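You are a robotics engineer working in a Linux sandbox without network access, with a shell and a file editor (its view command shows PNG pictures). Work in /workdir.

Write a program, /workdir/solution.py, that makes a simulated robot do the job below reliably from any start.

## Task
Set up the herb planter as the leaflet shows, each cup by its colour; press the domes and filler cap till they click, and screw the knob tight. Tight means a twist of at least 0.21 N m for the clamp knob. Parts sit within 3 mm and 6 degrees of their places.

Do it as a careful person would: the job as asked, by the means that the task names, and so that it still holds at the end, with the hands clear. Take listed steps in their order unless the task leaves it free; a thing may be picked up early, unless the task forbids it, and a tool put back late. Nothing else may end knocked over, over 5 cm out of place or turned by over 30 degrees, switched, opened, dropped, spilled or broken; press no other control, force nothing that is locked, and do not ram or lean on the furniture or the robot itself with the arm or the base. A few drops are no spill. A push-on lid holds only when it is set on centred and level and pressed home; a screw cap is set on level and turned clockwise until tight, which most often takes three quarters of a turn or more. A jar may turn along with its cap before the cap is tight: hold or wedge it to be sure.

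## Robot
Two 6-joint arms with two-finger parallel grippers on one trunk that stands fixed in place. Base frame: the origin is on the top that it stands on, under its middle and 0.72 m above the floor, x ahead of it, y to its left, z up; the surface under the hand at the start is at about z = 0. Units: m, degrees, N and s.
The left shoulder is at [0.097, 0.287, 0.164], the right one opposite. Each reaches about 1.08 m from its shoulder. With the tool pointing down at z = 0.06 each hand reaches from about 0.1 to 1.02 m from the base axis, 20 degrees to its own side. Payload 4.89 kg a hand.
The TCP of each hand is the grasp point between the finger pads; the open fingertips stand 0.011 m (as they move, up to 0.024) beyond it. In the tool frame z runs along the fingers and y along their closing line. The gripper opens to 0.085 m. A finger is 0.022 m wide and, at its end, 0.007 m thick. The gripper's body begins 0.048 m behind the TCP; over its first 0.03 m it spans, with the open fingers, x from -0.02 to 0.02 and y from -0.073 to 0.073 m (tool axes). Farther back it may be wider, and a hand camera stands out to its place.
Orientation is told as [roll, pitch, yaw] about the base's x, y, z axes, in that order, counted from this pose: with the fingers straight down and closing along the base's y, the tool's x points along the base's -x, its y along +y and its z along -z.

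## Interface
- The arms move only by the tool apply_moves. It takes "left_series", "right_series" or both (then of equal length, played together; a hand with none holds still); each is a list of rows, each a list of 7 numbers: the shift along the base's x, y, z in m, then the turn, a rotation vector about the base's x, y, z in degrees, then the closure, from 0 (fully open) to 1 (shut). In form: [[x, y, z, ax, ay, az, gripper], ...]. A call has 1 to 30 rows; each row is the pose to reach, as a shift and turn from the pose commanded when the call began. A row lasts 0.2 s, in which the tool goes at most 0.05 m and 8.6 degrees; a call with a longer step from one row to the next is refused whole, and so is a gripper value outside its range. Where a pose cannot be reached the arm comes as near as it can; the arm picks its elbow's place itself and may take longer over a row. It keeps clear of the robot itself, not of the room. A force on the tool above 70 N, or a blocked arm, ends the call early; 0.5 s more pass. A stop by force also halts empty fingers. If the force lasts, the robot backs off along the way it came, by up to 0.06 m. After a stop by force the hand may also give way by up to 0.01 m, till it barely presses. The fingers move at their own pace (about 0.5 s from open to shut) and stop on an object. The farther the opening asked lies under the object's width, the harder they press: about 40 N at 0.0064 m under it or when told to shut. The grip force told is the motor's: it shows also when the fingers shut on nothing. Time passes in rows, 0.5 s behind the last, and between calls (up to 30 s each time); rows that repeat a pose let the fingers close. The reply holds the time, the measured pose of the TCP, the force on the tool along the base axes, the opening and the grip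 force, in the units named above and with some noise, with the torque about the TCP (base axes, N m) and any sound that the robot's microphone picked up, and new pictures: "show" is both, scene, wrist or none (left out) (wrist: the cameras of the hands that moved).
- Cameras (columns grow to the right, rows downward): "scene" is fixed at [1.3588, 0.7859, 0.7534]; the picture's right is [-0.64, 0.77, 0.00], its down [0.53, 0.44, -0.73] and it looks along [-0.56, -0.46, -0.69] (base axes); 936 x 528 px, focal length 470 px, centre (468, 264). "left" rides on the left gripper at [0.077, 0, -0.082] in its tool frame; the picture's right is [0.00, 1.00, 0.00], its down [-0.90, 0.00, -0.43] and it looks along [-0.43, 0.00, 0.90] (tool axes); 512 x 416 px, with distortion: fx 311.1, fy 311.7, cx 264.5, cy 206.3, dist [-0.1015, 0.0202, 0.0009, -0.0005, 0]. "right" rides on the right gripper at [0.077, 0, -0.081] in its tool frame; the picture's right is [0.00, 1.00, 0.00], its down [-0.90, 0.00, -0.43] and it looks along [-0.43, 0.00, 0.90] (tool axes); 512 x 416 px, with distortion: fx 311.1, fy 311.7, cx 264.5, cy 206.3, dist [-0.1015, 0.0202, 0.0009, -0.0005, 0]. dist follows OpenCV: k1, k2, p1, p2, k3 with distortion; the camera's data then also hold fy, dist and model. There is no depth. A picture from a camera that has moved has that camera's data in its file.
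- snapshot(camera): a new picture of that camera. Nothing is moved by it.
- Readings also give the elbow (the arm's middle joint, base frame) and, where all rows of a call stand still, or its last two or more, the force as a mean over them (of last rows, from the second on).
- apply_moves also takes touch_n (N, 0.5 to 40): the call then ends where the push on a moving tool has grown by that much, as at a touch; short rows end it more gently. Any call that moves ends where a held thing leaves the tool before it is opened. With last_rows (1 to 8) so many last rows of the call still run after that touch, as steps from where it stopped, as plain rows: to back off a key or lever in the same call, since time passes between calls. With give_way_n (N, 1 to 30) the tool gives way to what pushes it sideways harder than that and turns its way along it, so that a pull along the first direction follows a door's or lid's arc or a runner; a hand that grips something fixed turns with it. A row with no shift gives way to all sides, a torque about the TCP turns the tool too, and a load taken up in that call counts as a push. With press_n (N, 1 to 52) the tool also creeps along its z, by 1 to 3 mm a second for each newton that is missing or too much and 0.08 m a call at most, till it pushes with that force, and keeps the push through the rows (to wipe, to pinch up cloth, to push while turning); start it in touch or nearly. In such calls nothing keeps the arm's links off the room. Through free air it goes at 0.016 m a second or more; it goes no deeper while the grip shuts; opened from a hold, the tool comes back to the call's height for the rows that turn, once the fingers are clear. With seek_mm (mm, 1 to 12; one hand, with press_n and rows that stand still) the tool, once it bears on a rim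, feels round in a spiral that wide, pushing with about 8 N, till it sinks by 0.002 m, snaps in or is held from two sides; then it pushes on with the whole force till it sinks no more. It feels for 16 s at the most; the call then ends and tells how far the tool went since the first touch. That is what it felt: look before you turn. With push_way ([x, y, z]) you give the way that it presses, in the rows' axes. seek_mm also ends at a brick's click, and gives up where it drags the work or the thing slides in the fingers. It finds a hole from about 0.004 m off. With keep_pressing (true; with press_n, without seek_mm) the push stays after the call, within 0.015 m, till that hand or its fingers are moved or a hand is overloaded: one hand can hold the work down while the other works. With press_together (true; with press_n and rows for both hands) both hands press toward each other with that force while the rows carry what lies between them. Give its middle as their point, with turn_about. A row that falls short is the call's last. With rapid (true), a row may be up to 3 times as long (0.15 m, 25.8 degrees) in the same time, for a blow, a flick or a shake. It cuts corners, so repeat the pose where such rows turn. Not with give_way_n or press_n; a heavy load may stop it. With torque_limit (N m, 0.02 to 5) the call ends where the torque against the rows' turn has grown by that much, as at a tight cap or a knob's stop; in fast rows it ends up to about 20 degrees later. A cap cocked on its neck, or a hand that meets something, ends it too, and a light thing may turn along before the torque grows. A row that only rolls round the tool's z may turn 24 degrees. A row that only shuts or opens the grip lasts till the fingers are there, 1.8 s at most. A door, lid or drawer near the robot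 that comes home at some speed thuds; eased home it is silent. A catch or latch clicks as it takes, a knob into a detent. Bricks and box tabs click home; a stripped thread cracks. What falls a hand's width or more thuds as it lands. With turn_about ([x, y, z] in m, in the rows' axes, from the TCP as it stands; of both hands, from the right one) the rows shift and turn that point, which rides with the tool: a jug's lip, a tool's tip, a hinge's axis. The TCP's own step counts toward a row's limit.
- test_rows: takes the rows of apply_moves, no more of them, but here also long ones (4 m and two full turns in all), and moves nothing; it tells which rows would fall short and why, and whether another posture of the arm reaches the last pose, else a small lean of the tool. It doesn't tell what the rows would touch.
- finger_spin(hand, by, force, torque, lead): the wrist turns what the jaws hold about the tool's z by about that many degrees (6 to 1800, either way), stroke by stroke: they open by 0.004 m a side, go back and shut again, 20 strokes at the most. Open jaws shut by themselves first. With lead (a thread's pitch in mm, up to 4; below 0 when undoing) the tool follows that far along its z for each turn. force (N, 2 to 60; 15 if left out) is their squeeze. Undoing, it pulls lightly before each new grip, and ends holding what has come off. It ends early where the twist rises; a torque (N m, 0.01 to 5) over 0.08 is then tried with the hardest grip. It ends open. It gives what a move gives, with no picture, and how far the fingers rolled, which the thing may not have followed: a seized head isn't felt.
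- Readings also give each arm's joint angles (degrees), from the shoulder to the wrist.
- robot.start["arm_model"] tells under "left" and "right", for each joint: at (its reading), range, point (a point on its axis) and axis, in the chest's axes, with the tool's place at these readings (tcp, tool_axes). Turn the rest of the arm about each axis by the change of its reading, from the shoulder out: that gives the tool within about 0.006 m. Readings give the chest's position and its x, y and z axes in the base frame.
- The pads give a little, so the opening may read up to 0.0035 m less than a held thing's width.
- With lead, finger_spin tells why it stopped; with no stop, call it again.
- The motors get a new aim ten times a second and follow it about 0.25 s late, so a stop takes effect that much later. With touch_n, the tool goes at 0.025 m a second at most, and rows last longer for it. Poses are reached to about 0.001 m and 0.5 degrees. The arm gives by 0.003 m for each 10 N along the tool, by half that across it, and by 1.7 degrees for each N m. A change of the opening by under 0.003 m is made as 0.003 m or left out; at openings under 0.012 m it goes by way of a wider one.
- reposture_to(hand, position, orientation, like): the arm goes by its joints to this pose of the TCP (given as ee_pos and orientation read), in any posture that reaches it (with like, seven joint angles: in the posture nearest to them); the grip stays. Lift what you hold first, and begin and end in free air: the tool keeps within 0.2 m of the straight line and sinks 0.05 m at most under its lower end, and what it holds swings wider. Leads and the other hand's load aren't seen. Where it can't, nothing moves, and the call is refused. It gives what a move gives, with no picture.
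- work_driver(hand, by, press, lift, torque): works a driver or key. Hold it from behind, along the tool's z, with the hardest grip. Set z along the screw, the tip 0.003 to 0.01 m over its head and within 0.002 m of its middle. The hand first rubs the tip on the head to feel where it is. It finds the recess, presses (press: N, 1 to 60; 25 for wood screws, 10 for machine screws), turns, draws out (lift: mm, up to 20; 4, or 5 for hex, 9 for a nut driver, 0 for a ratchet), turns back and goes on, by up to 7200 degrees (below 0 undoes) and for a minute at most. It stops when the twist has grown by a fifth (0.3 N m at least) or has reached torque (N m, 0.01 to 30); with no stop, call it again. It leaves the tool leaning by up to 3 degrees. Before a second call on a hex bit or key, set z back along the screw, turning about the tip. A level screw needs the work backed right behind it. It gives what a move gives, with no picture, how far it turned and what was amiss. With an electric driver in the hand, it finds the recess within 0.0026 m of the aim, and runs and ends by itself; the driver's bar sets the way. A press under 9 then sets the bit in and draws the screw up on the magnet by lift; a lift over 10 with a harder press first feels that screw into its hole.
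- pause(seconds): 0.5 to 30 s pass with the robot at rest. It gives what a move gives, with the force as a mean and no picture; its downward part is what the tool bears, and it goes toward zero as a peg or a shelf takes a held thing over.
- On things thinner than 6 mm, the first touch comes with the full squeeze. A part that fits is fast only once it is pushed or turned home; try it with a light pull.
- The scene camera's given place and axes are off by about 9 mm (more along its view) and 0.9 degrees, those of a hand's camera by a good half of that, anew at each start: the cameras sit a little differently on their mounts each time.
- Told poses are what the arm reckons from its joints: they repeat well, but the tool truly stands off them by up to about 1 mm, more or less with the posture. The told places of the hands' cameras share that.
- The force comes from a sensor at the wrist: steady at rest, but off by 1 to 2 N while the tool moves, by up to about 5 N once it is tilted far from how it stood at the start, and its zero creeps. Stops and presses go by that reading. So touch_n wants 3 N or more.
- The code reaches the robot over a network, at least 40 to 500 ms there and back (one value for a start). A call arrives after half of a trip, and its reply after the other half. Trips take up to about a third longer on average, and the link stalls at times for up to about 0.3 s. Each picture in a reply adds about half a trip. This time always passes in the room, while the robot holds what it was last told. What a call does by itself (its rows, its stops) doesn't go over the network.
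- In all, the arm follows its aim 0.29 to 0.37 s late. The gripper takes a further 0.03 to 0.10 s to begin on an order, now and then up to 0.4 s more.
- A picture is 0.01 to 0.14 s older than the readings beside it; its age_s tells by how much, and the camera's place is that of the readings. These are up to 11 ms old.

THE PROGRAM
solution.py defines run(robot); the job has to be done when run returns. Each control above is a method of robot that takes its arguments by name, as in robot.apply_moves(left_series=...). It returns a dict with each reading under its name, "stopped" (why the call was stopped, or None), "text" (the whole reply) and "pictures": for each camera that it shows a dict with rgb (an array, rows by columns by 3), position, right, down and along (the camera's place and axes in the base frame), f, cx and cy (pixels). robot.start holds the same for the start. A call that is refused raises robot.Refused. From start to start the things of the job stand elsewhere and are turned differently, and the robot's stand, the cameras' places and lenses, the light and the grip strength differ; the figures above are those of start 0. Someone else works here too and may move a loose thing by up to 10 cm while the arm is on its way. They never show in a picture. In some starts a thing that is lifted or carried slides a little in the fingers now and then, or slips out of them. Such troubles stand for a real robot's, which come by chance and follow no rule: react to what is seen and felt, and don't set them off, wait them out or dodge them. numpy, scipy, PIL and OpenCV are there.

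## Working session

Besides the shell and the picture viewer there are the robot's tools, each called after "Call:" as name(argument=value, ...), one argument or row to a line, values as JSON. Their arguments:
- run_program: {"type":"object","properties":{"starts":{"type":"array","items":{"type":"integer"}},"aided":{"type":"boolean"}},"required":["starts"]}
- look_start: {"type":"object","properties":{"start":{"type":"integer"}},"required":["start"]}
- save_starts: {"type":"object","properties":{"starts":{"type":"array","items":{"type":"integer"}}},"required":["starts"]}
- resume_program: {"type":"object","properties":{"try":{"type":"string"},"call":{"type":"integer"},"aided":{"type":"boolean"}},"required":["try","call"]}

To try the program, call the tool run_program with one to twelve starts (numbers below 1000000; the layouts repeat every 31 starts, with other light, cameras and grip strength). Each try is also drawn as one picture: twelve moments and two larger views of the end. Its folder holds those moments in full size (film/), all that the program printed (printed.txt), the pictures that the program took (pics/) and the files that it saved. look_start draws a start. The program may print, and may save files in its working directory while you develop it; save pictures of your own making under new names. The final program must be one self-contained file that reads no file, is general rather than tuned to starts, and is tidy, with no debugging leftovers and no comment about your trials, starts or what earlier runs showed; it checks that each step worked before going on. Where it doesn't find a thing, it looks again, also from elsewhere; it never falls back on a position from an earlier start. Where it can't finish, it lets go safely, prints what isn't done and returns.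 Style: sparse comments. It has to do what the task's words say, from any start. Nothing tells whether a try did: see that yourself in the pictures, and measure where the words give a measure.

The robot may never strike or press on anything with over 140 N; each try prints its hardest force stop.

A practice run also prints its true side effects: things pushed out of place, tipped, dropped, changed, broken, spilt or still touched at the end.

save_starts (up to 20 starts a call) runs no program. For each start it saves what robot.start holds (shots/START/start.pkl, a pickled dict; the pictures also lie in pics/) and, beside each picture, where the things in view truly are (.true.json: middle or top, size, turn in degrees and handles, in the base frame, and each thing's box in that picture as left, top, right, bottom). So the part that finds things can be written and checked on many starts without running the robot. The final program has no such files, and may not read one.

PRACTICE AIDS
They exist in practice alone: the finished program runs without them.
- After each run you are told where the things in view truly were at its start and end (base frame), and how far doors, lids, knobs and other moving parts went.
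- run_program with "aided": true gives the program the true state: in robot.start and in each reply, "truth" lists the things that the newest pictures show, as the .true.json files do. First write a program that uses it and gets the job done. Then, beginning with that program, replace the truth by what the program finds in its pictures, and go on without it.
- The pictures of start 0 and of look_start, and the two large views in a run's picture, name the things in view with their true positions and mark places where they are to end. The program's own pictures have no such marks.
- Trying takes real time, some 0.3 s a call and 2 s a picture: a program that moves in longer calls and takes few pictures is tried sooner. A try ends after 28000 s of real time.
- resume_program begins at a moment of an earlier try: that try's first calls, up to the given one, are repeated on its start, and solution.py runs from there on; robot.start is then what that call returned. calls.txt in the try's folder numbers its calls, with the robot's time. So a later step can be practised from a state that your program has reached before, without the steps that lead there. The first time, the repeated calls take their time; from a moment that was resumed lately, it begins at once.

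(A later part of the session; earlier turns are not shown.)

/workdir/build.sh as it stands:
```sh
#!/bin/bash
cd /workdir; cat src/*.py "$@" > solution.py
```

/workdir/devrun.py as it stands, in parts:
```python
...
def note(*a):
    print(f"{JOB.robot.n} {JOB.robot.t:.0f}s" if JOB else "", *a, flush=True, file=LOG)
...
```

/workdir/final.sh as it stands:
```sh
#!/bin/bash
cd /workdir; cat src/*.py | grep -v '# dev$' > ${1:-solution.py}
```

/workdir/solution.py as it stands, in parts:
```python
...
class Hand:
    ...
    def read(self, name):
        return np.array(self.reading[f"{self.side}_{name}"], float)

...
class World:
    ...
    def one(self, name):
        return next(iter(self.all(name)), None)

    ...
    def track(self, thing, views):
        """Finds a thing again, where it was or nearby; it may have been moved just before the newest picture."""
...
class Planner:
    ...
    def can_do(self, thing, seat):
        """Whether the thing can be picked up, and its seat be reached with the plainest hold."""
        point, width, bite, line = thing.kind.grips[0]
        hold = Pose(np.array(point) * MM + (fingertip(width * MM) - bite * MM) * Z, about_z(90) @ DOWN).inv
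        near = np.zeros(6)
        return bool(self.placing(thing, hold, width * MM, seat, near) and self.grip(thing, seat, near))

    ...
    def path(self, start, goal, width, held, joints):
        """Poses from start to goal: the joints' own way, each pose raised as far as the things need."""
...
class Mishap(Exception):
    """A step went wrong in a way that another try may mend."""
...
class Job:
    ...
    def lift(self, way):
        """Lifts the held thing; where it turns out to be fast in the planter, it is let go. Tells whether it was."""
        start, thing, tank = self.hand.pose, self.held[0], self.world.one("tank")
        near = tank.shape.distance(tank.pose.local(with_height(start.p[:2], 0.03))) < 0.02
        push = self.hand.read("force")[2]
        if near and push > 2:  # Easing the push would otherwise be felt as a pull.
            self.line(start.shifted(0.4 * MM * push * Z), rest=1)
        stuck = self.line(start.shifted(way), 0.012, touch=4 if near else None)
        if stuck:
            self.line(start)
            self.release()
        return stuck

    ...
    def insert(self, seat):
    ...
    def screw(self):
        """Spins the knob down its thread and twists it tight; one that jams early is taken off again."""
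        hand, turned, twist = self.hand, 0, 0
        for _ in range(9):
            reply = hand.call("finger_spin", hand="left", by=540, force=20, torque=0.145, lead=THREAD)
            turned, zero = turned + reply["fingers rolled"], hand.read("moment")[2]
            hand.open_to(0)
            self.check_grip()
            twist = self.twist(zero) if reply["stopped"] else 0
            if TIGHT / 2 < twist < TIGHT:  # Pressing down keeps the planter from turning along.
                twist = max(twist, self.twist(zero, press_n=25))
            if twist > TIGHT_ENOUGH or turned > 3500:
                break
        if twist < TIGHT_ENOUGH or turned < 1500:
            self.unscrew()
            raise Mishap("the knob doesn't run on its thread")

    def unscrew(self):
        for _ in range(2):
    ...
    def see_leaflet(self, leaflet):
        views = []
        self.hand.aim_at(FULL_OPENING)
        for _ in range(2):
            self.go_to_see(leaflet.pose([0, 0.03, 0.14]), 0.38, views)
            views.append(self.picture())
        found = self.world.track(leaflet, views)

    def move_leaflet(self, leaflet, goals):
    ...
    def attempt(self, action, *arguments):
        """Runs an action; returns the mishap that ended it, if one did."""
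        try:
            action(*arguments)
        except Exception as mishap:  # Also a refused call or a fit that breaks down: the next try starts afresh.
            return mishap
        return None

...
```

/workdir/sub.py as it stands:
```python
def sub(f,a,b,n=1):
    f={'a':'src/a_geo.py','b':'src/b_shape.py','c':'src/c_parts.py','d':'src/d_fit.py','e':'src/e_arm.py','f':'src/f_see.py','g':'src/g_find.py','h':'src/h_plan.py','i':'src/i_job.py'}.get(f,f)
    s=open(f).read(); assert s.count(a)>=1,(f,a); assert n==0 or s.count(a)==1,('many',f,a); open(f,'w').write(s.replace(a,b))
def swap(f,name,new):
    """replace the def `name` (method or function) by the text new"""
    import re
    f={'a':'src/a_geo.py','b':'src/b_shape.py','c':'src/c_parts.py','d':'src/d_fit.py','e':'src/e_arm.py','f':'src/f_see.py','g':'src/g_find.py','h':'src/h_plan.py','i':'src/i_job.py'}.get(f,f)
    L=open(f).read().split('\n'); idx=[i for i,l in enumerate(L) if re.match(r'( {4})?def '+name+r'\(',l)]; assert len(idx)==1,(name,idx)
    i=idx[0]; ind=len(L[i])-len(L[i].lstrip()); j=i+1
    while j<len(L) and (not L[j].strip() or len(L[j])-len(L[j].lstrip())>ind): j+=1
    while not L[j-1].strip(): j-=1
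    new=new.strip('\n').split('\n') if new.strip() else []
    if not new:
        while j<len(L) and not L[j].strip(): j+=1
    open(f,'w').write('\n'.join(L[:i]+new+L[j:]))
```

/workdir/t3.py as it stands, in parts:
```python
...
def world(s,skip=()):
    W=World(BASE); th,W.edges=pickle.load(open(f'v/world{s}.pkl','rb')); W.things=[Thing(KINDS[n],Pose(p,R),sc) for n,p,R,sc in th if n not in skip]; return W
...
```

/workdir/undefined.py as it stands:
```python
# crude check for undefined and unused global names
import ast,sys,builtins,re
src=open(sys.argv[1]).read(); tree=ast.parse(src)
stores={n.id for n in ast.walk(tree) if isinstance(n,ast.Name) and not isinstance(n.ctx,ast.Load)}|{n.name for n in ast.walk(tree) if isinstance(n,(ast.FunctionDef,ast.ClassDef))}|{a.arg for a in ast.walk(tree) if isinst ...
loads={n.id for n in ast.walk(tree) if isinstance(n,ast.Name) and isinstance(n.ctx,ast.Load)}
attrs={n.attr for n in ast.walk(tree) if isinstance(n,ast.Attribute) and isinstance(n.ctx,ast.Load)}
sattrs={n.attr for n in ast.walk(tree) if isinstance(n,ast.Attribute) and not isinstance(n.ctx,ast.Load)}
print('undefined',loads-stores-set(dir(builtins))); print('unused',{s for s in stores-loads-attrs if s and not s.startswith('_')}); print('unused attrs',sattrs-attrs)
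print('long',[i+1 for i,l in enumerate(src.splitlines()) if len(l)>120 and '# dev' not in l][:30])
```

```bash
cd /workdir && cat > v/locals.py <<'EOF'
import ast,sys
tree=ast.parse(open(sys.argv[1]).read())
for f in ast.walk(tree):
    if isinstance(f,ast.FunctionDef):
        st={n.id for n in ast.walk(f) if isinstance(n,ast.Name) and isinstance(n.ctx,ast.Store)}|{a.arg for a in f.args.args}
        ld={n.id for n in ast.walk(f) if isinstance(n,ast.Name) and isinstance(n.ctx,ast.Load)}
        if st-ld-{'_','self'}: print(f.name,f.lineno,st-ld-{'_','self'})
EOF
python v/locals.py solution.py; sed -n 751,1260p solution.py
```

```text
can_do 1401 {'line'}
lift 1951 {'thing'}
see_leaflet 2174 {'found'}
# ---------------------------------------------------------------- finding things

class Thing:
    def __init__(self, kind, pose, score=0.0):
        self.kind, self.shape, self.name, self.pose, self.score = kind, kind.shape, kind.name, pose, score
        self.home, self.perched, self.failures, self.missed = False, False, 0, []

    @property
    def middle(self):
        return self.pose(self.shape.middle)


def overlaps(a, b):
    """Whether two things of one kind are too near each other to be two."""
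    return a.name == b.name and spread(a.middle, b.middle) < max(0.8 * np.ptp(a.shape.corners, axis=0).min(), 0.018)


def evidence(views, tint, points):
    """The mean, over the pictures that show them, of a colour at these points."""
    total, count = np.zeros((2,) + points.shape[:-1])
    for view in views:
        uv = view.project(points)
        seen = sample(view.clear, uv)
        total += sample(view.tint(tint), uv) * seen
        count += seen
    return total / 255 / (count + 0.3)


def grid(centre, half, cell):
    steps = np.arange(-round(half / cell), round(half / cell) + 1) * cell
    return np.stack(np.meshgrid(centre[0] + steps, centre[1] + steps, indexing="ij"), -1)


def with_height(xy, z):
    return np.concatenate([xy, np.broadcast_to(z, xy.shape[:-1])[..., None]], -1)


def contrast(views, kind, pose, blockers):
    """How much more of its colour lies just inside a thing's outline than outside."""
    gains = []
    for view in views:
        eye, shape = view.pose.p, kind.shape
        index, outline = shape.visible(pose.local(eye))
        index = index[outline]
        points = pose(shape.points[index])
        uv = view.project(points)
        along = view.project(points + shape.tangents[index] @ pose.R.T * MM) - uv
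        out = along[:, ::-1] * [1, -1] / (np.linalg.norm(along, axis=1, keepdims=True) + 1e-9)
        bulge = view.project(points + (shape.first + shape.second)[index] @ pose.R.T * MM) - uv
        width = max(2.5, 0.0024 * view.focal[0] / np.linalg.norm(eye - pose(shape.middle)))
        out *= np.where(np.sum(out * bulge, 1) < 0, -width, width)[:, None]
        keep = view.shows(points, blockers) & (sample(view.clear, uv + out) > 0)
        gains += list(view.excess(kind.edge_tint, uv - out, uv + out)[keep])
    return np.sum(gains) / (len(gains) + 5)


def stripe(views, pose, blockers):
    """How clearly a face of the post shows as an even, grey bar, unlike what lies on either side of it."""
    gains = []
    for view in views:
        faces = [[]]
        for normal in circle(10, 0, n=4) @ pose.R.T:
            line = pose(np.outer(np.arange(0.006, 0.17, 0.008), Z)) + normal
            line, side = line[view.shows(line, blockers)], 1.5 * np.cross(normal, pose.axis)
            if len(line) and angle_between(normal, view.pose.p - line[0]) < 80:
                bar, *sides = (np.log((sample(view.smooth, view.project(line + way)) + 4) / view.grey)
                               for way in (0, side, -side))
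                uneven = np.abs(bar - np.median(bar, 0)).max(1)
                unlike = np.abs(bar - sides).max(2).min(0) - uneven / 2
                faces.append(list(np.clip(8 * unlike, 0, 1) * (np.ptp(bar, axis=1) < 0.45)))
        gains += max(faces, key=lambda face: (sum(face), len(face)))
    return (sum(gains) + 1) / (len(gains) + 4)


def deck_way_round(views, pose):
    """Of the deck's two ways round, the one whose filler hole lies where the pictures show no white."""
    poses = [pose, pose @ Pose(R=about_z(180))]
    whites = [np.concatenate([sample(v.tint("white"), v.project(hole))[v.shows(hole)] for v in views])
              for hole in (p(circle(5, DECK_THICK, *FILLER_HOLE, n=8)) for p in poses)]
    return poses[int(min(map(len, whites)) > 0 and whites[1].mean() < whites[0].mean() - 50)]


def in_fingers(view, kind, tool, pose, pivot):
    """Fits a held thing, which may have slid down or swung about a pivot between the pads."""
    shape, across = kind.shape, tool.R[:, 1]
    down = unit(across * across[2] - Z)

    def fitted(start, slack=(4, 1, 4, 1, 9, 0.5), reaches=(20, 14, 9, 6, 4, 3, 2)):
        return Thing(kind, *fit([view], shape, start, slack, reaches, kind.edge_tint, axes=tool.R, pivot=pivot))

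    best = fitted(pose, (0.8, 0.5, 0.8, 0.4, 1, 0.5), (6, 4, 3, 2, 2))
    if shape.clear:  # What shows through it would mislead a wider fit.
        return best
    free = max(fitted(pose), fitted(pose, (3, 1, 3, 4, 4, 2), (8, 6, 4, 3, 2, 2)), key=lambda thing: thing.score)
    shift = np.linalg.norm(view.project(free.pose(shape.outline)) - view.project(best.pose(shape.outline)), axis=1)
    rise = free.pose(pose.local(pivot))[2] - pivot[2]
    if free.score > best.score + (0.07 if shift.max() > 2.5 else 0.2) + 30 * max(rise - MM, 0):
        best = free
    if best.score < 0.52:
        step = 7 if kind.name == "post" else 20
        swung = [pose.turned(swing * across, pivot) for swing in step * np.arange(-(105 // step), 105 // step + 1)]
        fits = [fitted(start.shifted(slide * down)) for start in swung for slide in np.arange(-0.009, 0.046, 0.009)
                if start(shape.centre)[2] < pose(shape.centre)[2] + shape.size / 5 + 0.005
                and shape.distance(start.local(pivot - slide * down)) < 0.009]
        other = max(fits, key=lambda thing: thing.score)
        best = other if other.score > max(best.score + 0.15, free.score + 0.05, 0.47) else best
    return best


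class World:
    """What is known of the things on the table."""

    def __init__(self, base):
        self.things, self.mirages, self.base, self.edges = [], [], base, None
        self.centre, self.reach = base[:2] + [0.5, -0.04], 0.72

    def map_table(self, views):
        xy = grid(self.centre, self.reach + 0.15, 0.01)
        labels, _ = ndimage.label(ndimage.binary_opening(evidence(views, "table", with_height(xy, 0)) > 0.6,
                                                         np.ones((3, 3))))
        self.edges = ConvexHull(xy[(np.bincount(labels.ravel()) > 20)[labels] & (labels > 0)]).equations

    def inset(self, xy):
        """How far points lie inside the table's edge."""
        return -(xy[..., :2] @ self.edges[:, :2].T + self.edges[:, 2]).max(-1)

    def all(self, name):
        return [thing for thing in self.things if thing.name == name]

    def one(self, name):
        return next(iter(self.all(name)), None)

    def loose(self):
        return [thing for thing in self.things if thing.kind.grips and not thing.home]

    @contextlib.contextmanager
    def without(self, thing):
        things, self.things = self.things, [other for other in self.things if other is not thing]
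        yield
        self.things = things

    def ground(self, xy, under=1.0, skip=()):
        """The height of the surface that a loose thing would lie on."""
        z = np.zeros(np.shape(xy)[:-1])
        for thing in self.things:
            top = thing.pose.p[2] + {"tray": 0.008, "stand": 0.008, "deck": 0.005, "tank": 0.004}.get(thing.name, 9)
            if top < under and thing not in skip:
                low, high = np.vstack(thing.shape.solids[0]).min(0), np.vstack(thing.shape.solids[0]).max(0)
                local = thing.pose.local(with_height(np.asarray(xy), top))
                z = np.where(((local > low) & (local < high))[..., :2].all(-1), np.maximum(z, top), z)
        return z

    def resting(self, kind, pose, skip):
        """The poses that a thing may settle in about a given one, also across the edge of a board."""
        middle = pose(kind.shape.middle)
        R = kind.nearest_rest(pose)[1]
        if kind.level:
            return [kind.lying(R, *middle[:2], kind.floor)]
        flat = kind.lying(R, *middle[:2], 0)
        points, middle, under = flat(kind.shape.points), flat(kind.shape.centre), middle[2] + 0.01
        points = points[points[:, 2] < 0.012]
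        rises = self.ground(points[:, :2], under, skip) - points[:, 2]
        if np.ptp(rises + points[:, 2]) < MM:
            return [flat.shifted(rises.max() * Z)]
        poses = []
        for offset in (0.002 + kind.shape.size / 25) * np.array([0 * X, X, Y, -X, -Y]):
            plane = linprog(offset + Z, -with_height(points[:, :2] - middle[:2], 1), -rises,
                            bounds=[(-0.45, 0.45)] * 2 + [(-1, 1)]).x
            leaning = Pose(middle, align(Z, [-plane[0], -plane[1], 1])) @ Pose(-middle) @ flat
            corners = leaning(kind.shape.points)
            if all(apart(kind, leaning, other)[1] > 3 for other in poses):
                poses.append(leaning.shifted((self.ground(corners[:, :2], under, skip) - corners[:, 2]).max() * Z))
        return poses

    def unlikeliness(self, kind, pose, skip):
        """A penalty for a pose that floats, is sunk into the ground or leans on nothing."""
        points = pose(kind.shape.points[::3])
        heights = points[:, 2] - self.ground(points[:, :2], pose(kind.shape.middle)[2] + 0.01, skip)
        gaps = np.min([t.kind.body.distance(t.pose.local(points)) for t in self.things if t not in skip]
                      + [points[:, 2] + 1], 0)
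        loose = min(heights.min(), max(gaps.min(), 0)) if heights.min() > 0 else -np.percentile(heights, 3)
        leaning = all(angle_between(pose.axis, rest.axis) > 7 for rest in self.resting(kind, pose, skip))
        unpropped = leaning and gaps[heights > 0.005].min(initial=1) > 0.003
        return 0.03 * np.clip(loose / MM - 1.5, 0, 8) + 0.15 * unpropped

    def blockers(self, point, radius, views, skip=()):
        """Things that may hide some of a ball from these pictures."""
        found = []
        for thing in self.things:
            if thing in skip or thing.name == "stand" and thing.shape.distance(thing.pose.local(point)) < 0:
                continue
            lines = np.vstack([np.linspace(point, view.pose.p, 40) for view in views])
            if thing.kind.body.distance(thing.pose.local(lines)).min() < radius:
                found.append((thing.kind.body, thing.pose))
        return found

    def best_views(self, views, kind, pose, skip=(), most=5):
        """The nearest pictures that show a thing well."""
        points = pose(kind.shape.probes(2 * MM, 30)[0])
        ranked = []
        for view in views:
            if view.shows(points).mean() > 0.25:
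                seen = view.shows(points, self.blockers(pose(kind.shape.middle), kind.shape.radius, [view], skip))
                if seen.mean() > 0.25:
                    ranked.append((seen.mean() / np.linalg.norm(view.pose.p - points.mean(0)), len(ranked), view))
        return [view for *_, view in sorted(ranked, reverse=True)[:most]]

    def refine(self, kind, pose, views, skip=(), play=5.0, reaches=(6, 4, 3, 2, 2)):
        """Fits a thing as it rests flat and, if that explains the pictures clearly worse, leaning on something."""
        views = self.best_views(views, kind, pose, skip)
        if not views:
            return Thing(kind, pose)
        middle = pose(kind.shape.middle)
        blockers = self.blockers(middle, kind.shape.radius, views, skip)

        def fitted(start, slack, handicap):
            result, score = fit(views, kind.shape, start, slack, reaches, kind.edge_tint, blockers)
            if kind.edge_tint:
                score = np.sqrt(score * max(contrast(views, kind, result, blockers), 0.02))
            if kind is KINDS["deck"]:
                result = deck_way_round(views, result)
            handicap += 0.2 * sum(t.kind is kind and spread(t.middle, middle) < 0.015 for t in self.mirages)
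            return Thing(kind, result, score - handicap - kind.doubt * (kind.nearest_rest(result)[0] > 0))

        rests = self.resting(kind, pose, skip)
        spin = 0 if kind.period == 0 and abs(kind.nearest_rest(pose)[1][2, 2]) > 0.99 else 2 * play
        sway = [2 * (angle_between(rest.axis, kind.nearest_rest(rest)[1][:, 2]) > 1) for rest in rests]
        best = max((fitted(rest, [play, play, 0.4, s, s, spin], 0) for rest, s in zip(rests, sway)),
                   key=lambda thing: thing.score)
        if kind.level:
            best.pose.p[2] = rests[0].p[2]
        if kind.level or best.score > 0.85:
            return best
        leaning = all(np.linalg.norm(r.p - pose.p) > 0.002 or angle_between(r.axis, pose.axis) > 3 for r in rests)
        free = fitted(pose if leaning else best.pose, [play, play, play, 9, 9, spin], 0.05)
        free.score -= self.unlikeliness(kind, free.pose, skip)
        return max(best, free, key=lambda thing: thing.score)

    def spots(self, kind, views, centre, reach, most, skip):
        """Places where the pictures agree on a patch of the thing's colour and size."""
        shape = kind.shape
        cell = np.clip(shape.size / 16, 4 * MM, 16 * MM)
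        xy = grid(centre, reach, cell)
        low = kind.lying(kind.rests[0], 0, 0, 0)(shape.middle)[2]
        points = with_height(xy, kind.floor + low if kind.level else self.ground(xy, skip=skip) + min(low, 0.02))
        patch = evidence(views, kind.tint, points)
        blur = max(np.ptp(shape.corners, axis=0)[:2].min() / 4 / cell, 0.8)
        patch = ndimage.gaussian_filter(patch, blur) - 0.8 * ndimage.gaussian_filter(patch, 3 * blur)
        peaks = (patch == ndimage.maximum_filter(patch, int(2.5 * blur) * 2 + 1)) & (patch > 0.03)
        patch *= np.interp(self.inset(xy), [-0.16, -0.15, -0.02], [0, 0.5, 1])
        peaks &= (patch > 0) & (spread(xy, self.base[:2]) > 0.2) & (spread(xy, 0) > 0.1) & (xy[..., 0] > 0)
        for leaflet in set(self.all("leaflet")) - set(skip):
            peaks &= LEAFLET.distance(leaflet.pose.local(with_height(xy, 0.001))) > 0
        return points[peaks][np.argsort(-patch[peaks])][:most]

    def guesses(self, kind, views, spot, rests, skip):
        """The resting poses near a spot that best match where the pictures show the thing's colour."""
        shape = kind.shape
        cell = np.clip(shape.size / 22, 2.5 * MM, 12 * MM)
        half = 8 * cell + shape.radius + 3 * cell
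        ground = kind.floor if kind.level else float(self.ground(spot[:2], skip=skip))
        levels = ground + np.arange(0, np.ptp(shape.corners[:, 2]) + (0 if kind.level else 0.03), cell) + cell / 2
        xy = grid(spot, half, cell)
        near = [v for v in views if v.shows(spot + shape.corners[::7] - shape.middle).any()]
        volume = evidence(near, kind.tint, np.stack([with_height(xy, z) for z in levels], 2))
        corner = np.r_[xy[0, 0], levels[0]]
        shifts = with_height(grid((0, 0), 8, 1), 0).reshape(-1, 3).astype(int)
        found = []
        for k, rest in enumerate(rests):
            period = kind.period if abs(rest[2, 2]) > 0.99 else 360
            for yaw in np.arange(0, max(period, 1), 7.5 if shape.size > 0.1 else 15):
                pose = kind.lying(about_z(yaw) @ rest, *spot[:2], ground)
                means = []
                for probes in shape.probes(cell):
                    index = np.round((pose(probes) - corner) / cell).astype(int)
                    index[:, 2] = np.clip(index[:, 2], 0, len(levels) - 1)
                    means.append(volume[tuple(np.moveaxis(index + shifts[:, None], -1, 0))].mean(1))
                score = means[0] - 0.8 * means[1]
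                found.append((score.max(), k, pose.shifted(shifts[score.argmax()] * cell)))
        distinct = []
        for score, k, pose in sorted(found, key=lambda f: -f[0]):
            rivals = [other for _, rest, other in distinct if rest == k]
            if len(rivals) < (2 if len(rests) > 1 else 3) and all(apart(kind, pose, o)[1] > 40 for o in rivals):
                distinct.append((score, k, pose))
        return [(score, pose) for score, _, pose in distinct if not self.taken(kind, pose, skip)]

    def taken(self, kind, pose, skip=()):
        """Whether a known thing already fills this place."""
        points, others = pose(kind.shape.probes(3 * MM, 40)[0]), [t for t in self.things if t not in skip]
        return any(overlaps(Thing(kind, pose), thing) for thing in others) or any(
            np.mean(thing.kind.body.distance(thing.pose.local(points)) < 0.001) > 0.45
            for thing in others if kind.level or thing.kind.tint != "wood")

    def second_thoughts(self, thing, views, skip):
        """Where a fit is middling, tries the poses that look much alike."""
        kind, middle, poses = thing.kind, thing.shape.middle, []
        if kind.shape.size < 0.03 and 0.3 < thing.score < 0.8:
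            poses = [Pose(thing.middle, about_z(yaw) @ rest) @ Pose(-middle)
                     for rest in kind.rests for yaw in range(0, 360, 30 if rest[2, 0] ** 2 > 0.5 else 360)]
        elif kind.name == "pump" and 0.25 < thing.score < 0.7:
            body, level = 0.017 * Z, thing.pose.R[:, np.abs(thing.pose.R[2, :2]).argmin()]
            poses = [Pose(thing.pose(body), about_z(heading(level) + yaw) @ rest) @ Pose(-body)
                     for rest in kind.rests for yaw in range(0, 360, 90)]
        elif kind.name == "post" and thing.score < 0.7 and thing.pose.tilt > 60:
            poses = [thing.pose @ Pose(middle + shift * Z, turn(flip * X)) @ Pose(-middle)
                     for shift in np.arange(-0.06, 0.061, 0.008) for flip in (0, 180)]
        elif kind.name == "leaflet" and thing.score < 0.55:
            starts = [thing.pose @ Pose(shift * Y, about_z(yaw)) for shift in (0, 0.04, -0.04) for yaw in (0, 10, -10)]
            poses = [fit(views, LEAFLET, start, [20, 20, 0.4, 0, 0, 8], (40, 28, 20, 14, 9), "white")[0]
                     for start in starts]
        return max([thing] + [self.refine(kind, pose, views, skip) for pose in poses], key=lambda t: t.score)

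    def examine(self, kind, views, spot, guesses, skip):
        """The best fit among first guesses; where that is poor, among leaning and shifted ones too."""
        large = kind.shape.size > 0.1

        def best(poses, *others):
            reaches = (14, 9, 6, 4, 3, 2) if large else (6, 4, 3, 2)
            fits = [self.refine(kind, pose, views, skip, 10 if large else 5, reaches) for pose in poses]
            return max(fits + list(others), key=lambda t: t.score)

        thing = best([pose for score, pose in guesses if score > 0.55 * guesses[0][0]])
        thing = self.second_thoughts(thing, views, skip)
        if thing.score < 0.6 and guesses[0][0] > 0.15:
            if large:
                poses = [thing.pose @ Pose(kind.shape.size / 8 * d) for d in (0 * X, X, -X, Y, -Y)]
                poses.append(thing.pose @ Pose(2 * kind.shape.solids[0][0].mean(0) * [1, 1, 0], about_z(180)))
            else:
                leans = [turn([0, tilt, 0]) for tilt in (18, 45, 135)]
                poses = [thing.pose] + [pose for _, pose in self.guesses(kind, views, spot, leans, skip)[:3]]
            thing = best(poses, thing)
        return thing

    def bars(self, views, centre, reach):
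        """Poses of a lying shaft where the pictures, laid flat, show a bright bar."""
        xy, cells = grid(centre, reach, 0.004), with_height(grid((0, 0), 22, 1), 0)
        ground, yaws, ridges = self.ground(xy), range(0, 180, 4), []
        tops = with_height(xy, ground + 0.02)
        bright = evidence(views, "metal", tops) + 4 * evidence(views, "light", tops)
        for along, across, _ in (np.moveaxis(cells @ about_z(yaw), -1, 0) for yaw in yaws):
            lines = [(np.abs(along) < 20) & (np.abs(across - offset) < 1.1) for offset in (0, 4, -4)]
            middle, *sides = (cv2.filter2D(bright, -1, line / line.sum()) for line in lines)
            ridges.append(middle - np.maximum(*sides))
        ridge, yaw = np.max(ridges, 0), np.take(yaws, np.argmax(ridges, 0))
        peaks = (ridge == ndimage.maximum_filter(ridge, 15)) & (self.inset(xy) > -0.02)
        found = sorted(zip(-ridge[peaks], yaw[peaks], *xy[peaks].T, ground[peaks]))
        return [SHAFT.lying(about_z(yaw) @ SHAFT.rests[1], *place) for _, yaw, *place in found[:10]]

    def search_post(self, views, centre, reach, skip):
        """The best match for the post, which has no colour of its own: first its shaft is found, then its ends."""
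        def shaft(thing):
            return stripe(views, thing.pose, self.blockers(thing.middle, POST.radius, views, skip))

        poses = self.bars(views, centre, reach) + [pose for spot in self.spots(SHAFT, views, centre, reach, 6, skip)
                                                   for _, pose in self.guesses(SHAFT, views, spot, [np.eye(3)], skip)]
        fits = sorted((self.refine(SHAFT, pose, views, skip, 10, (14, 9, 6, 4, 3)) for pose in poses), key=shaft)
        posts = [self.second_thoughts(self.refine(KINDS["post"], t.pose, views, skip), views, skip) for t in fits[-3:]]
        for post in posts:
            post.score *= min(0.3 + shaft(post), 1)
        return [post for post in sorted(posts, key=lambda t: -t.score)[:1] if post.score > 0.45]

    def search(self, kind, views, centre, reach, count=1, skip=()):
        """The best matches for a kind of thing among those not yet known."""
        if kind.name == "post":
            return self.post_in_holder(views, skip) or self.search_post(views, centre, reach, skip)
        options = [(spot, self.guesses(kind, views, spot, kind.rests, skip))
                   for spot in self.spots(kind, views, centre, reach, count + 5, skip)]
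        options = sorted([o for o in options if o[1]], key=lambda o: -o[1][0][0])
        found = []
        for spot, guesses in options:
            sure = sum(thing.score > 0.55 for thing in found) >= count
            if guesses[0][0] < (0.7 * options[count - 1][1][0][0] if sure else 0.08):
                break
            if any(t.score > 0.55 and spread(t.middle, guesses[0][1](kind.shape.middle)) < 0.015 for t in found):
                continue
            thing = self.examine(kind, views, spot, guesses, skip)
            twins = [t for t in found if overlaps(t, thing)]
            if not self.taken(kind, thing.pose, skip) and all(t.score < thing.score for t in twins):
                found = [t for t in found if t not in twins] + [thing]
        return sorted([t for t in found if t.score > 0.25], key=lambda thing: -thing.score)[:count]

    def well_seen(self, thing, views):
        return max(view.shows(thing.pose(thing.shape.outline)).mean() for view in views) > 0.6

    def planter(self):
        return [thing for thing in self.things if thing.home or thing.name == "tank"]

    def anchor(self):
        """The part by which the planter is followed."""
        return next((thing for thing in self.things if thing.kind is SEATED_DECK), self.one("tank"))

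    def put(self, thing, pose):
        """Gives a thing a new pose; the tank and the parts in it move as one."""
        motion = pose @ thing.pose.inv
        motion.R = turn(turn_of(motion.R))
        for other in self.planter() if thing in self.planter() else [thing]:
            other.pose = motion @ other.pose

    def track(self, thing, views):
        """Finds a thing again, where it was or nearby; it may have been moved just before the newest picture."""
        found = self.refine(thing.kind, thing.pose, views, [thing], reaches=(9, 6, 4, 3, 2, 2))
        found = self.second_thoughts(found, views, [thing])
        skip = self.planter() if thing in self.planter() else [thing]
        for count in sorted({len(views) if thing.kind.level else 1, len(views)}):
            if found.score >= 0.5:
                break
            others = self.search(thing.kind, views[-count:], thing.middle, 0.15, 1, skip)
            needed = max(found.score + 0.2, 0.5) if thing.kind.level else max(found.score + 0.1, 0.38)
            found = next((t for t in others if t.score > needed), found)
        if found.score < 0.25 or any(overlaps(found, other) for other in self.things if other is not thing):
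            return False
        if thing.kind is SEATED_DECK and abs(wrap(found.pose.yaw - thing.pose.yaw)) > 90:
            found.pose = found.pose @ Pose(R=about_z(180))
        self.put(thing, found.pose)
        thing.score = found.score
        return True

    def refit(self, thing, views, slack, reaches=(6, 4, 3, 2, 2), **options):
        """Fits a part of the planter about its known pose; returns the pose and how well the pictures confirm it."""
        blockers = self.blockers(thing.middle, thing.shape.radius, views, [thing])
        return fit(views, thing.shape, thing.pose, slack, reaches, thing.kind.edge_tint, blockers, **options)

    def planter_astray(self, view):
        """Whether a picture that ought to show some of the tank doesn't show it at its place."""
        tank = self.one("tank")
        points = tank.pose(TANK.points[TANK.visible(tank.pose.local(view.pose.p))[0]])
        seen = view.shows(points, self.blockers(tank.middle, TANK.radius, [view], [tank]))
        return seen.sum() > 30 and self.refit(tank, [view], [1.5, 1.5, 0.6, 0, 0, 1])[1] < 0.28

    def fix_planter(self, views):
        """Refits the planter, which may have been nudged; tells whether it is there."""
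        for part in dict.fromkeys([self.anchor(), self.one("tank")]):
            fits = []
            for play, reaches in ((1.5, (3,)), (1.5, (9, 6, 4, 3)), (6, (20, 14, 9, 6, 4, 3))):
                if play < 6 or max(score for _, score in fits) < 0.55:
                    fits.append(self.refit(part, views, [play, play, 0.6, 0, 0, play / 1.5], (*reaches, 2, 2)))
            pose, score = max(fits, key=lambda f: f[1])
            if score > 0.42:
                self.put(part, Pose([*pose.p[:2], part.pose.p[2]], pose.R))
                return True
        return False

    def fix_host(self, seat, views):
        """Refits the planter, and then the part of it that has this seat; tells whether it is there."""
        host, found = self.one(seat.host), self.fix_planter(views)
        if host is self.anchor():
            return found
        mouth = (host.pose @ seat.place)(seat.depth * Z)
        if host.name == "post":
            pose, own = max((self.refit(host, views, [0.4, 0.4, 0.2, 1, 1, 2], (reach, 6, 4, 3, 2, 2), focus=mouth,
                                        pivot=host.pose(0.02 * Z)) for reach in (6, 11, 18)), key=lambda f: f[1])
        else:
            pose, own = self.refit(host, views, [0.8, 0.8, 0.1, 0, 0, 0], (7, 5, 3, 2, 2),
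                                   focus=mouth if host.name == "tank" else None)
        if own > 0.35:
            host.pose = pose
        return found or own > 0.5

    def post_in_holder(self, views, skip):
        """The post, if the pictures show its edges over the stand's holder; that also tells the stand's way round."""
        options = []
        for stand in self.all("stand"):
            for quarter in range(4):
                start = stand.pose @ Pose(R=about_z(90 * quarter))
                board = self.examine(stand.kind, views, start.p, [(1, start)], [stand, *skip]).pose
                start = board @ at(*POST_HOLDER)
                pose, edges = fit(self.best_views(views, KINDS["post"], start, [stand, *skip]), POST, start,
                                  [2, 2, 0.4, 1.5, 1.5, 3], (6, 4, 3, 2), blockers=[(STAND, board)], pivot=start.p)
                options.append((edges, quarter, pose, board))
                if edges > 0.5:
                    break
            edges, _, pose, board = max(options)
            if edges > (0.3 if len(views) > 3 else 0.5):
                stand.pose = board
                return [Thing(KINDS["post"], pose, edges)]
        return []

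    def complete(self, views, names):
        """Looks through the pictures for the things of these kinds that aren't known yet."""
        for kind in (KINDS[name] for name in names):
            missing = kind.count - len(self.all(kind.name))
            if missing:
                self.things += self.search(kind, views, self.centre, self.reach, missing)
            if kind.name == "leaflet":
                for view in views:
                    self.hide_leaflet(view)

    def hide_leaflet(self, view):
        for leaflet in self.all("leaflet"):
            face = leaflet.pose(np.mgrid[-0.211:0.2111:12j, 0:1:9j].reshape(2, -1).T @ [X, LEAFLET_TOP])
            face = face[view.pose.local(face)[:, 2] > 0.04]
            if len(face) > 2:
                mask = np.zeros_like(view.clear)
                view.cover(cv2.fillConvexPoly(mask, cv2.convexHull(np.int32(view.project(face))), 1), 0)

    def height_error(self, views):
        """How much too high the pictures put the large things that stand on the table."""
        errors = [fit(self.best_views(views, t.kind, t.pose, [t]), t.shape, t.pose, [4, 4, 6, 0, 0, 2],
                      (6, 4, 3, 2, 2), t.kind.tint)[0].p[2] for t in self.all("tank") + self.all("tray")]
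        return np.mean(errors or [0])


def apart(kind, a, b):
    """Distance and angle between two poses of a thing, as far as its symmetry lets one tell."""
    middle = kind.shape.middle
    if kind.period == 0:
        return np.linalg.norm(a(middle) - b(middle)), angle_between(a.axis, b.axis)
    angles = [np.linalg.norm(turn_of(a.R.T @ b.R @ about_z(spin))) for spin in range(0, 360, kind.period)]
    return np.linalg.norm(a(middle) - b(middle)), min(angles)
```

```bash
cd /workdir && cat > v/e2.py <<'EOF'
import sys; sys.path.insert(0,'/workdir')
from sub import *
sub('h','point, width, bite, line = thing.kind.grips[0]','point, width, bite, _ = thing.kind.grips[0]')
sub('i','start, thing, tank = self.hand.pose, self.held[0], self.world.one("tank")','start, tank = self.hand.pose, self.world.one("tank")')
sub('i','        found = self.world.track(leaflet, views)\n        note("leaflet", found, ','        self.world.track(leaflet, views)\n        note("leaflet", ')
sub('i','''            raise Mishap("the knob doesn't run on its thread")
''','''            raise Mishap("the knob doesn't run on its thread")
        print(f"The knob is tight at {twist:.2f} N m.")
''')
sub('i','''            return mishap
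        return None''','''            print("Setback:", str(mishap) or "the arm finds no free way")
            return mishap
        return None''')
EOF
python v/e2.py && ./build.sh devrun.py && cp solution.py v/devsolution.py && ./final.sh && python undefined.py solution.py && python v/locals.py solution.py; python -c "import solution; print(solution.run)"; rm -rf src_026 __pycache__; cp -r src src_026; df -h /workdir | tail -1
```

```text
undefined set()
unused {'run'}
unused attrs set()
long []
<function run at 0x7fdc76be3920>
/dev/vda        252G   13G   69G  16% /
```

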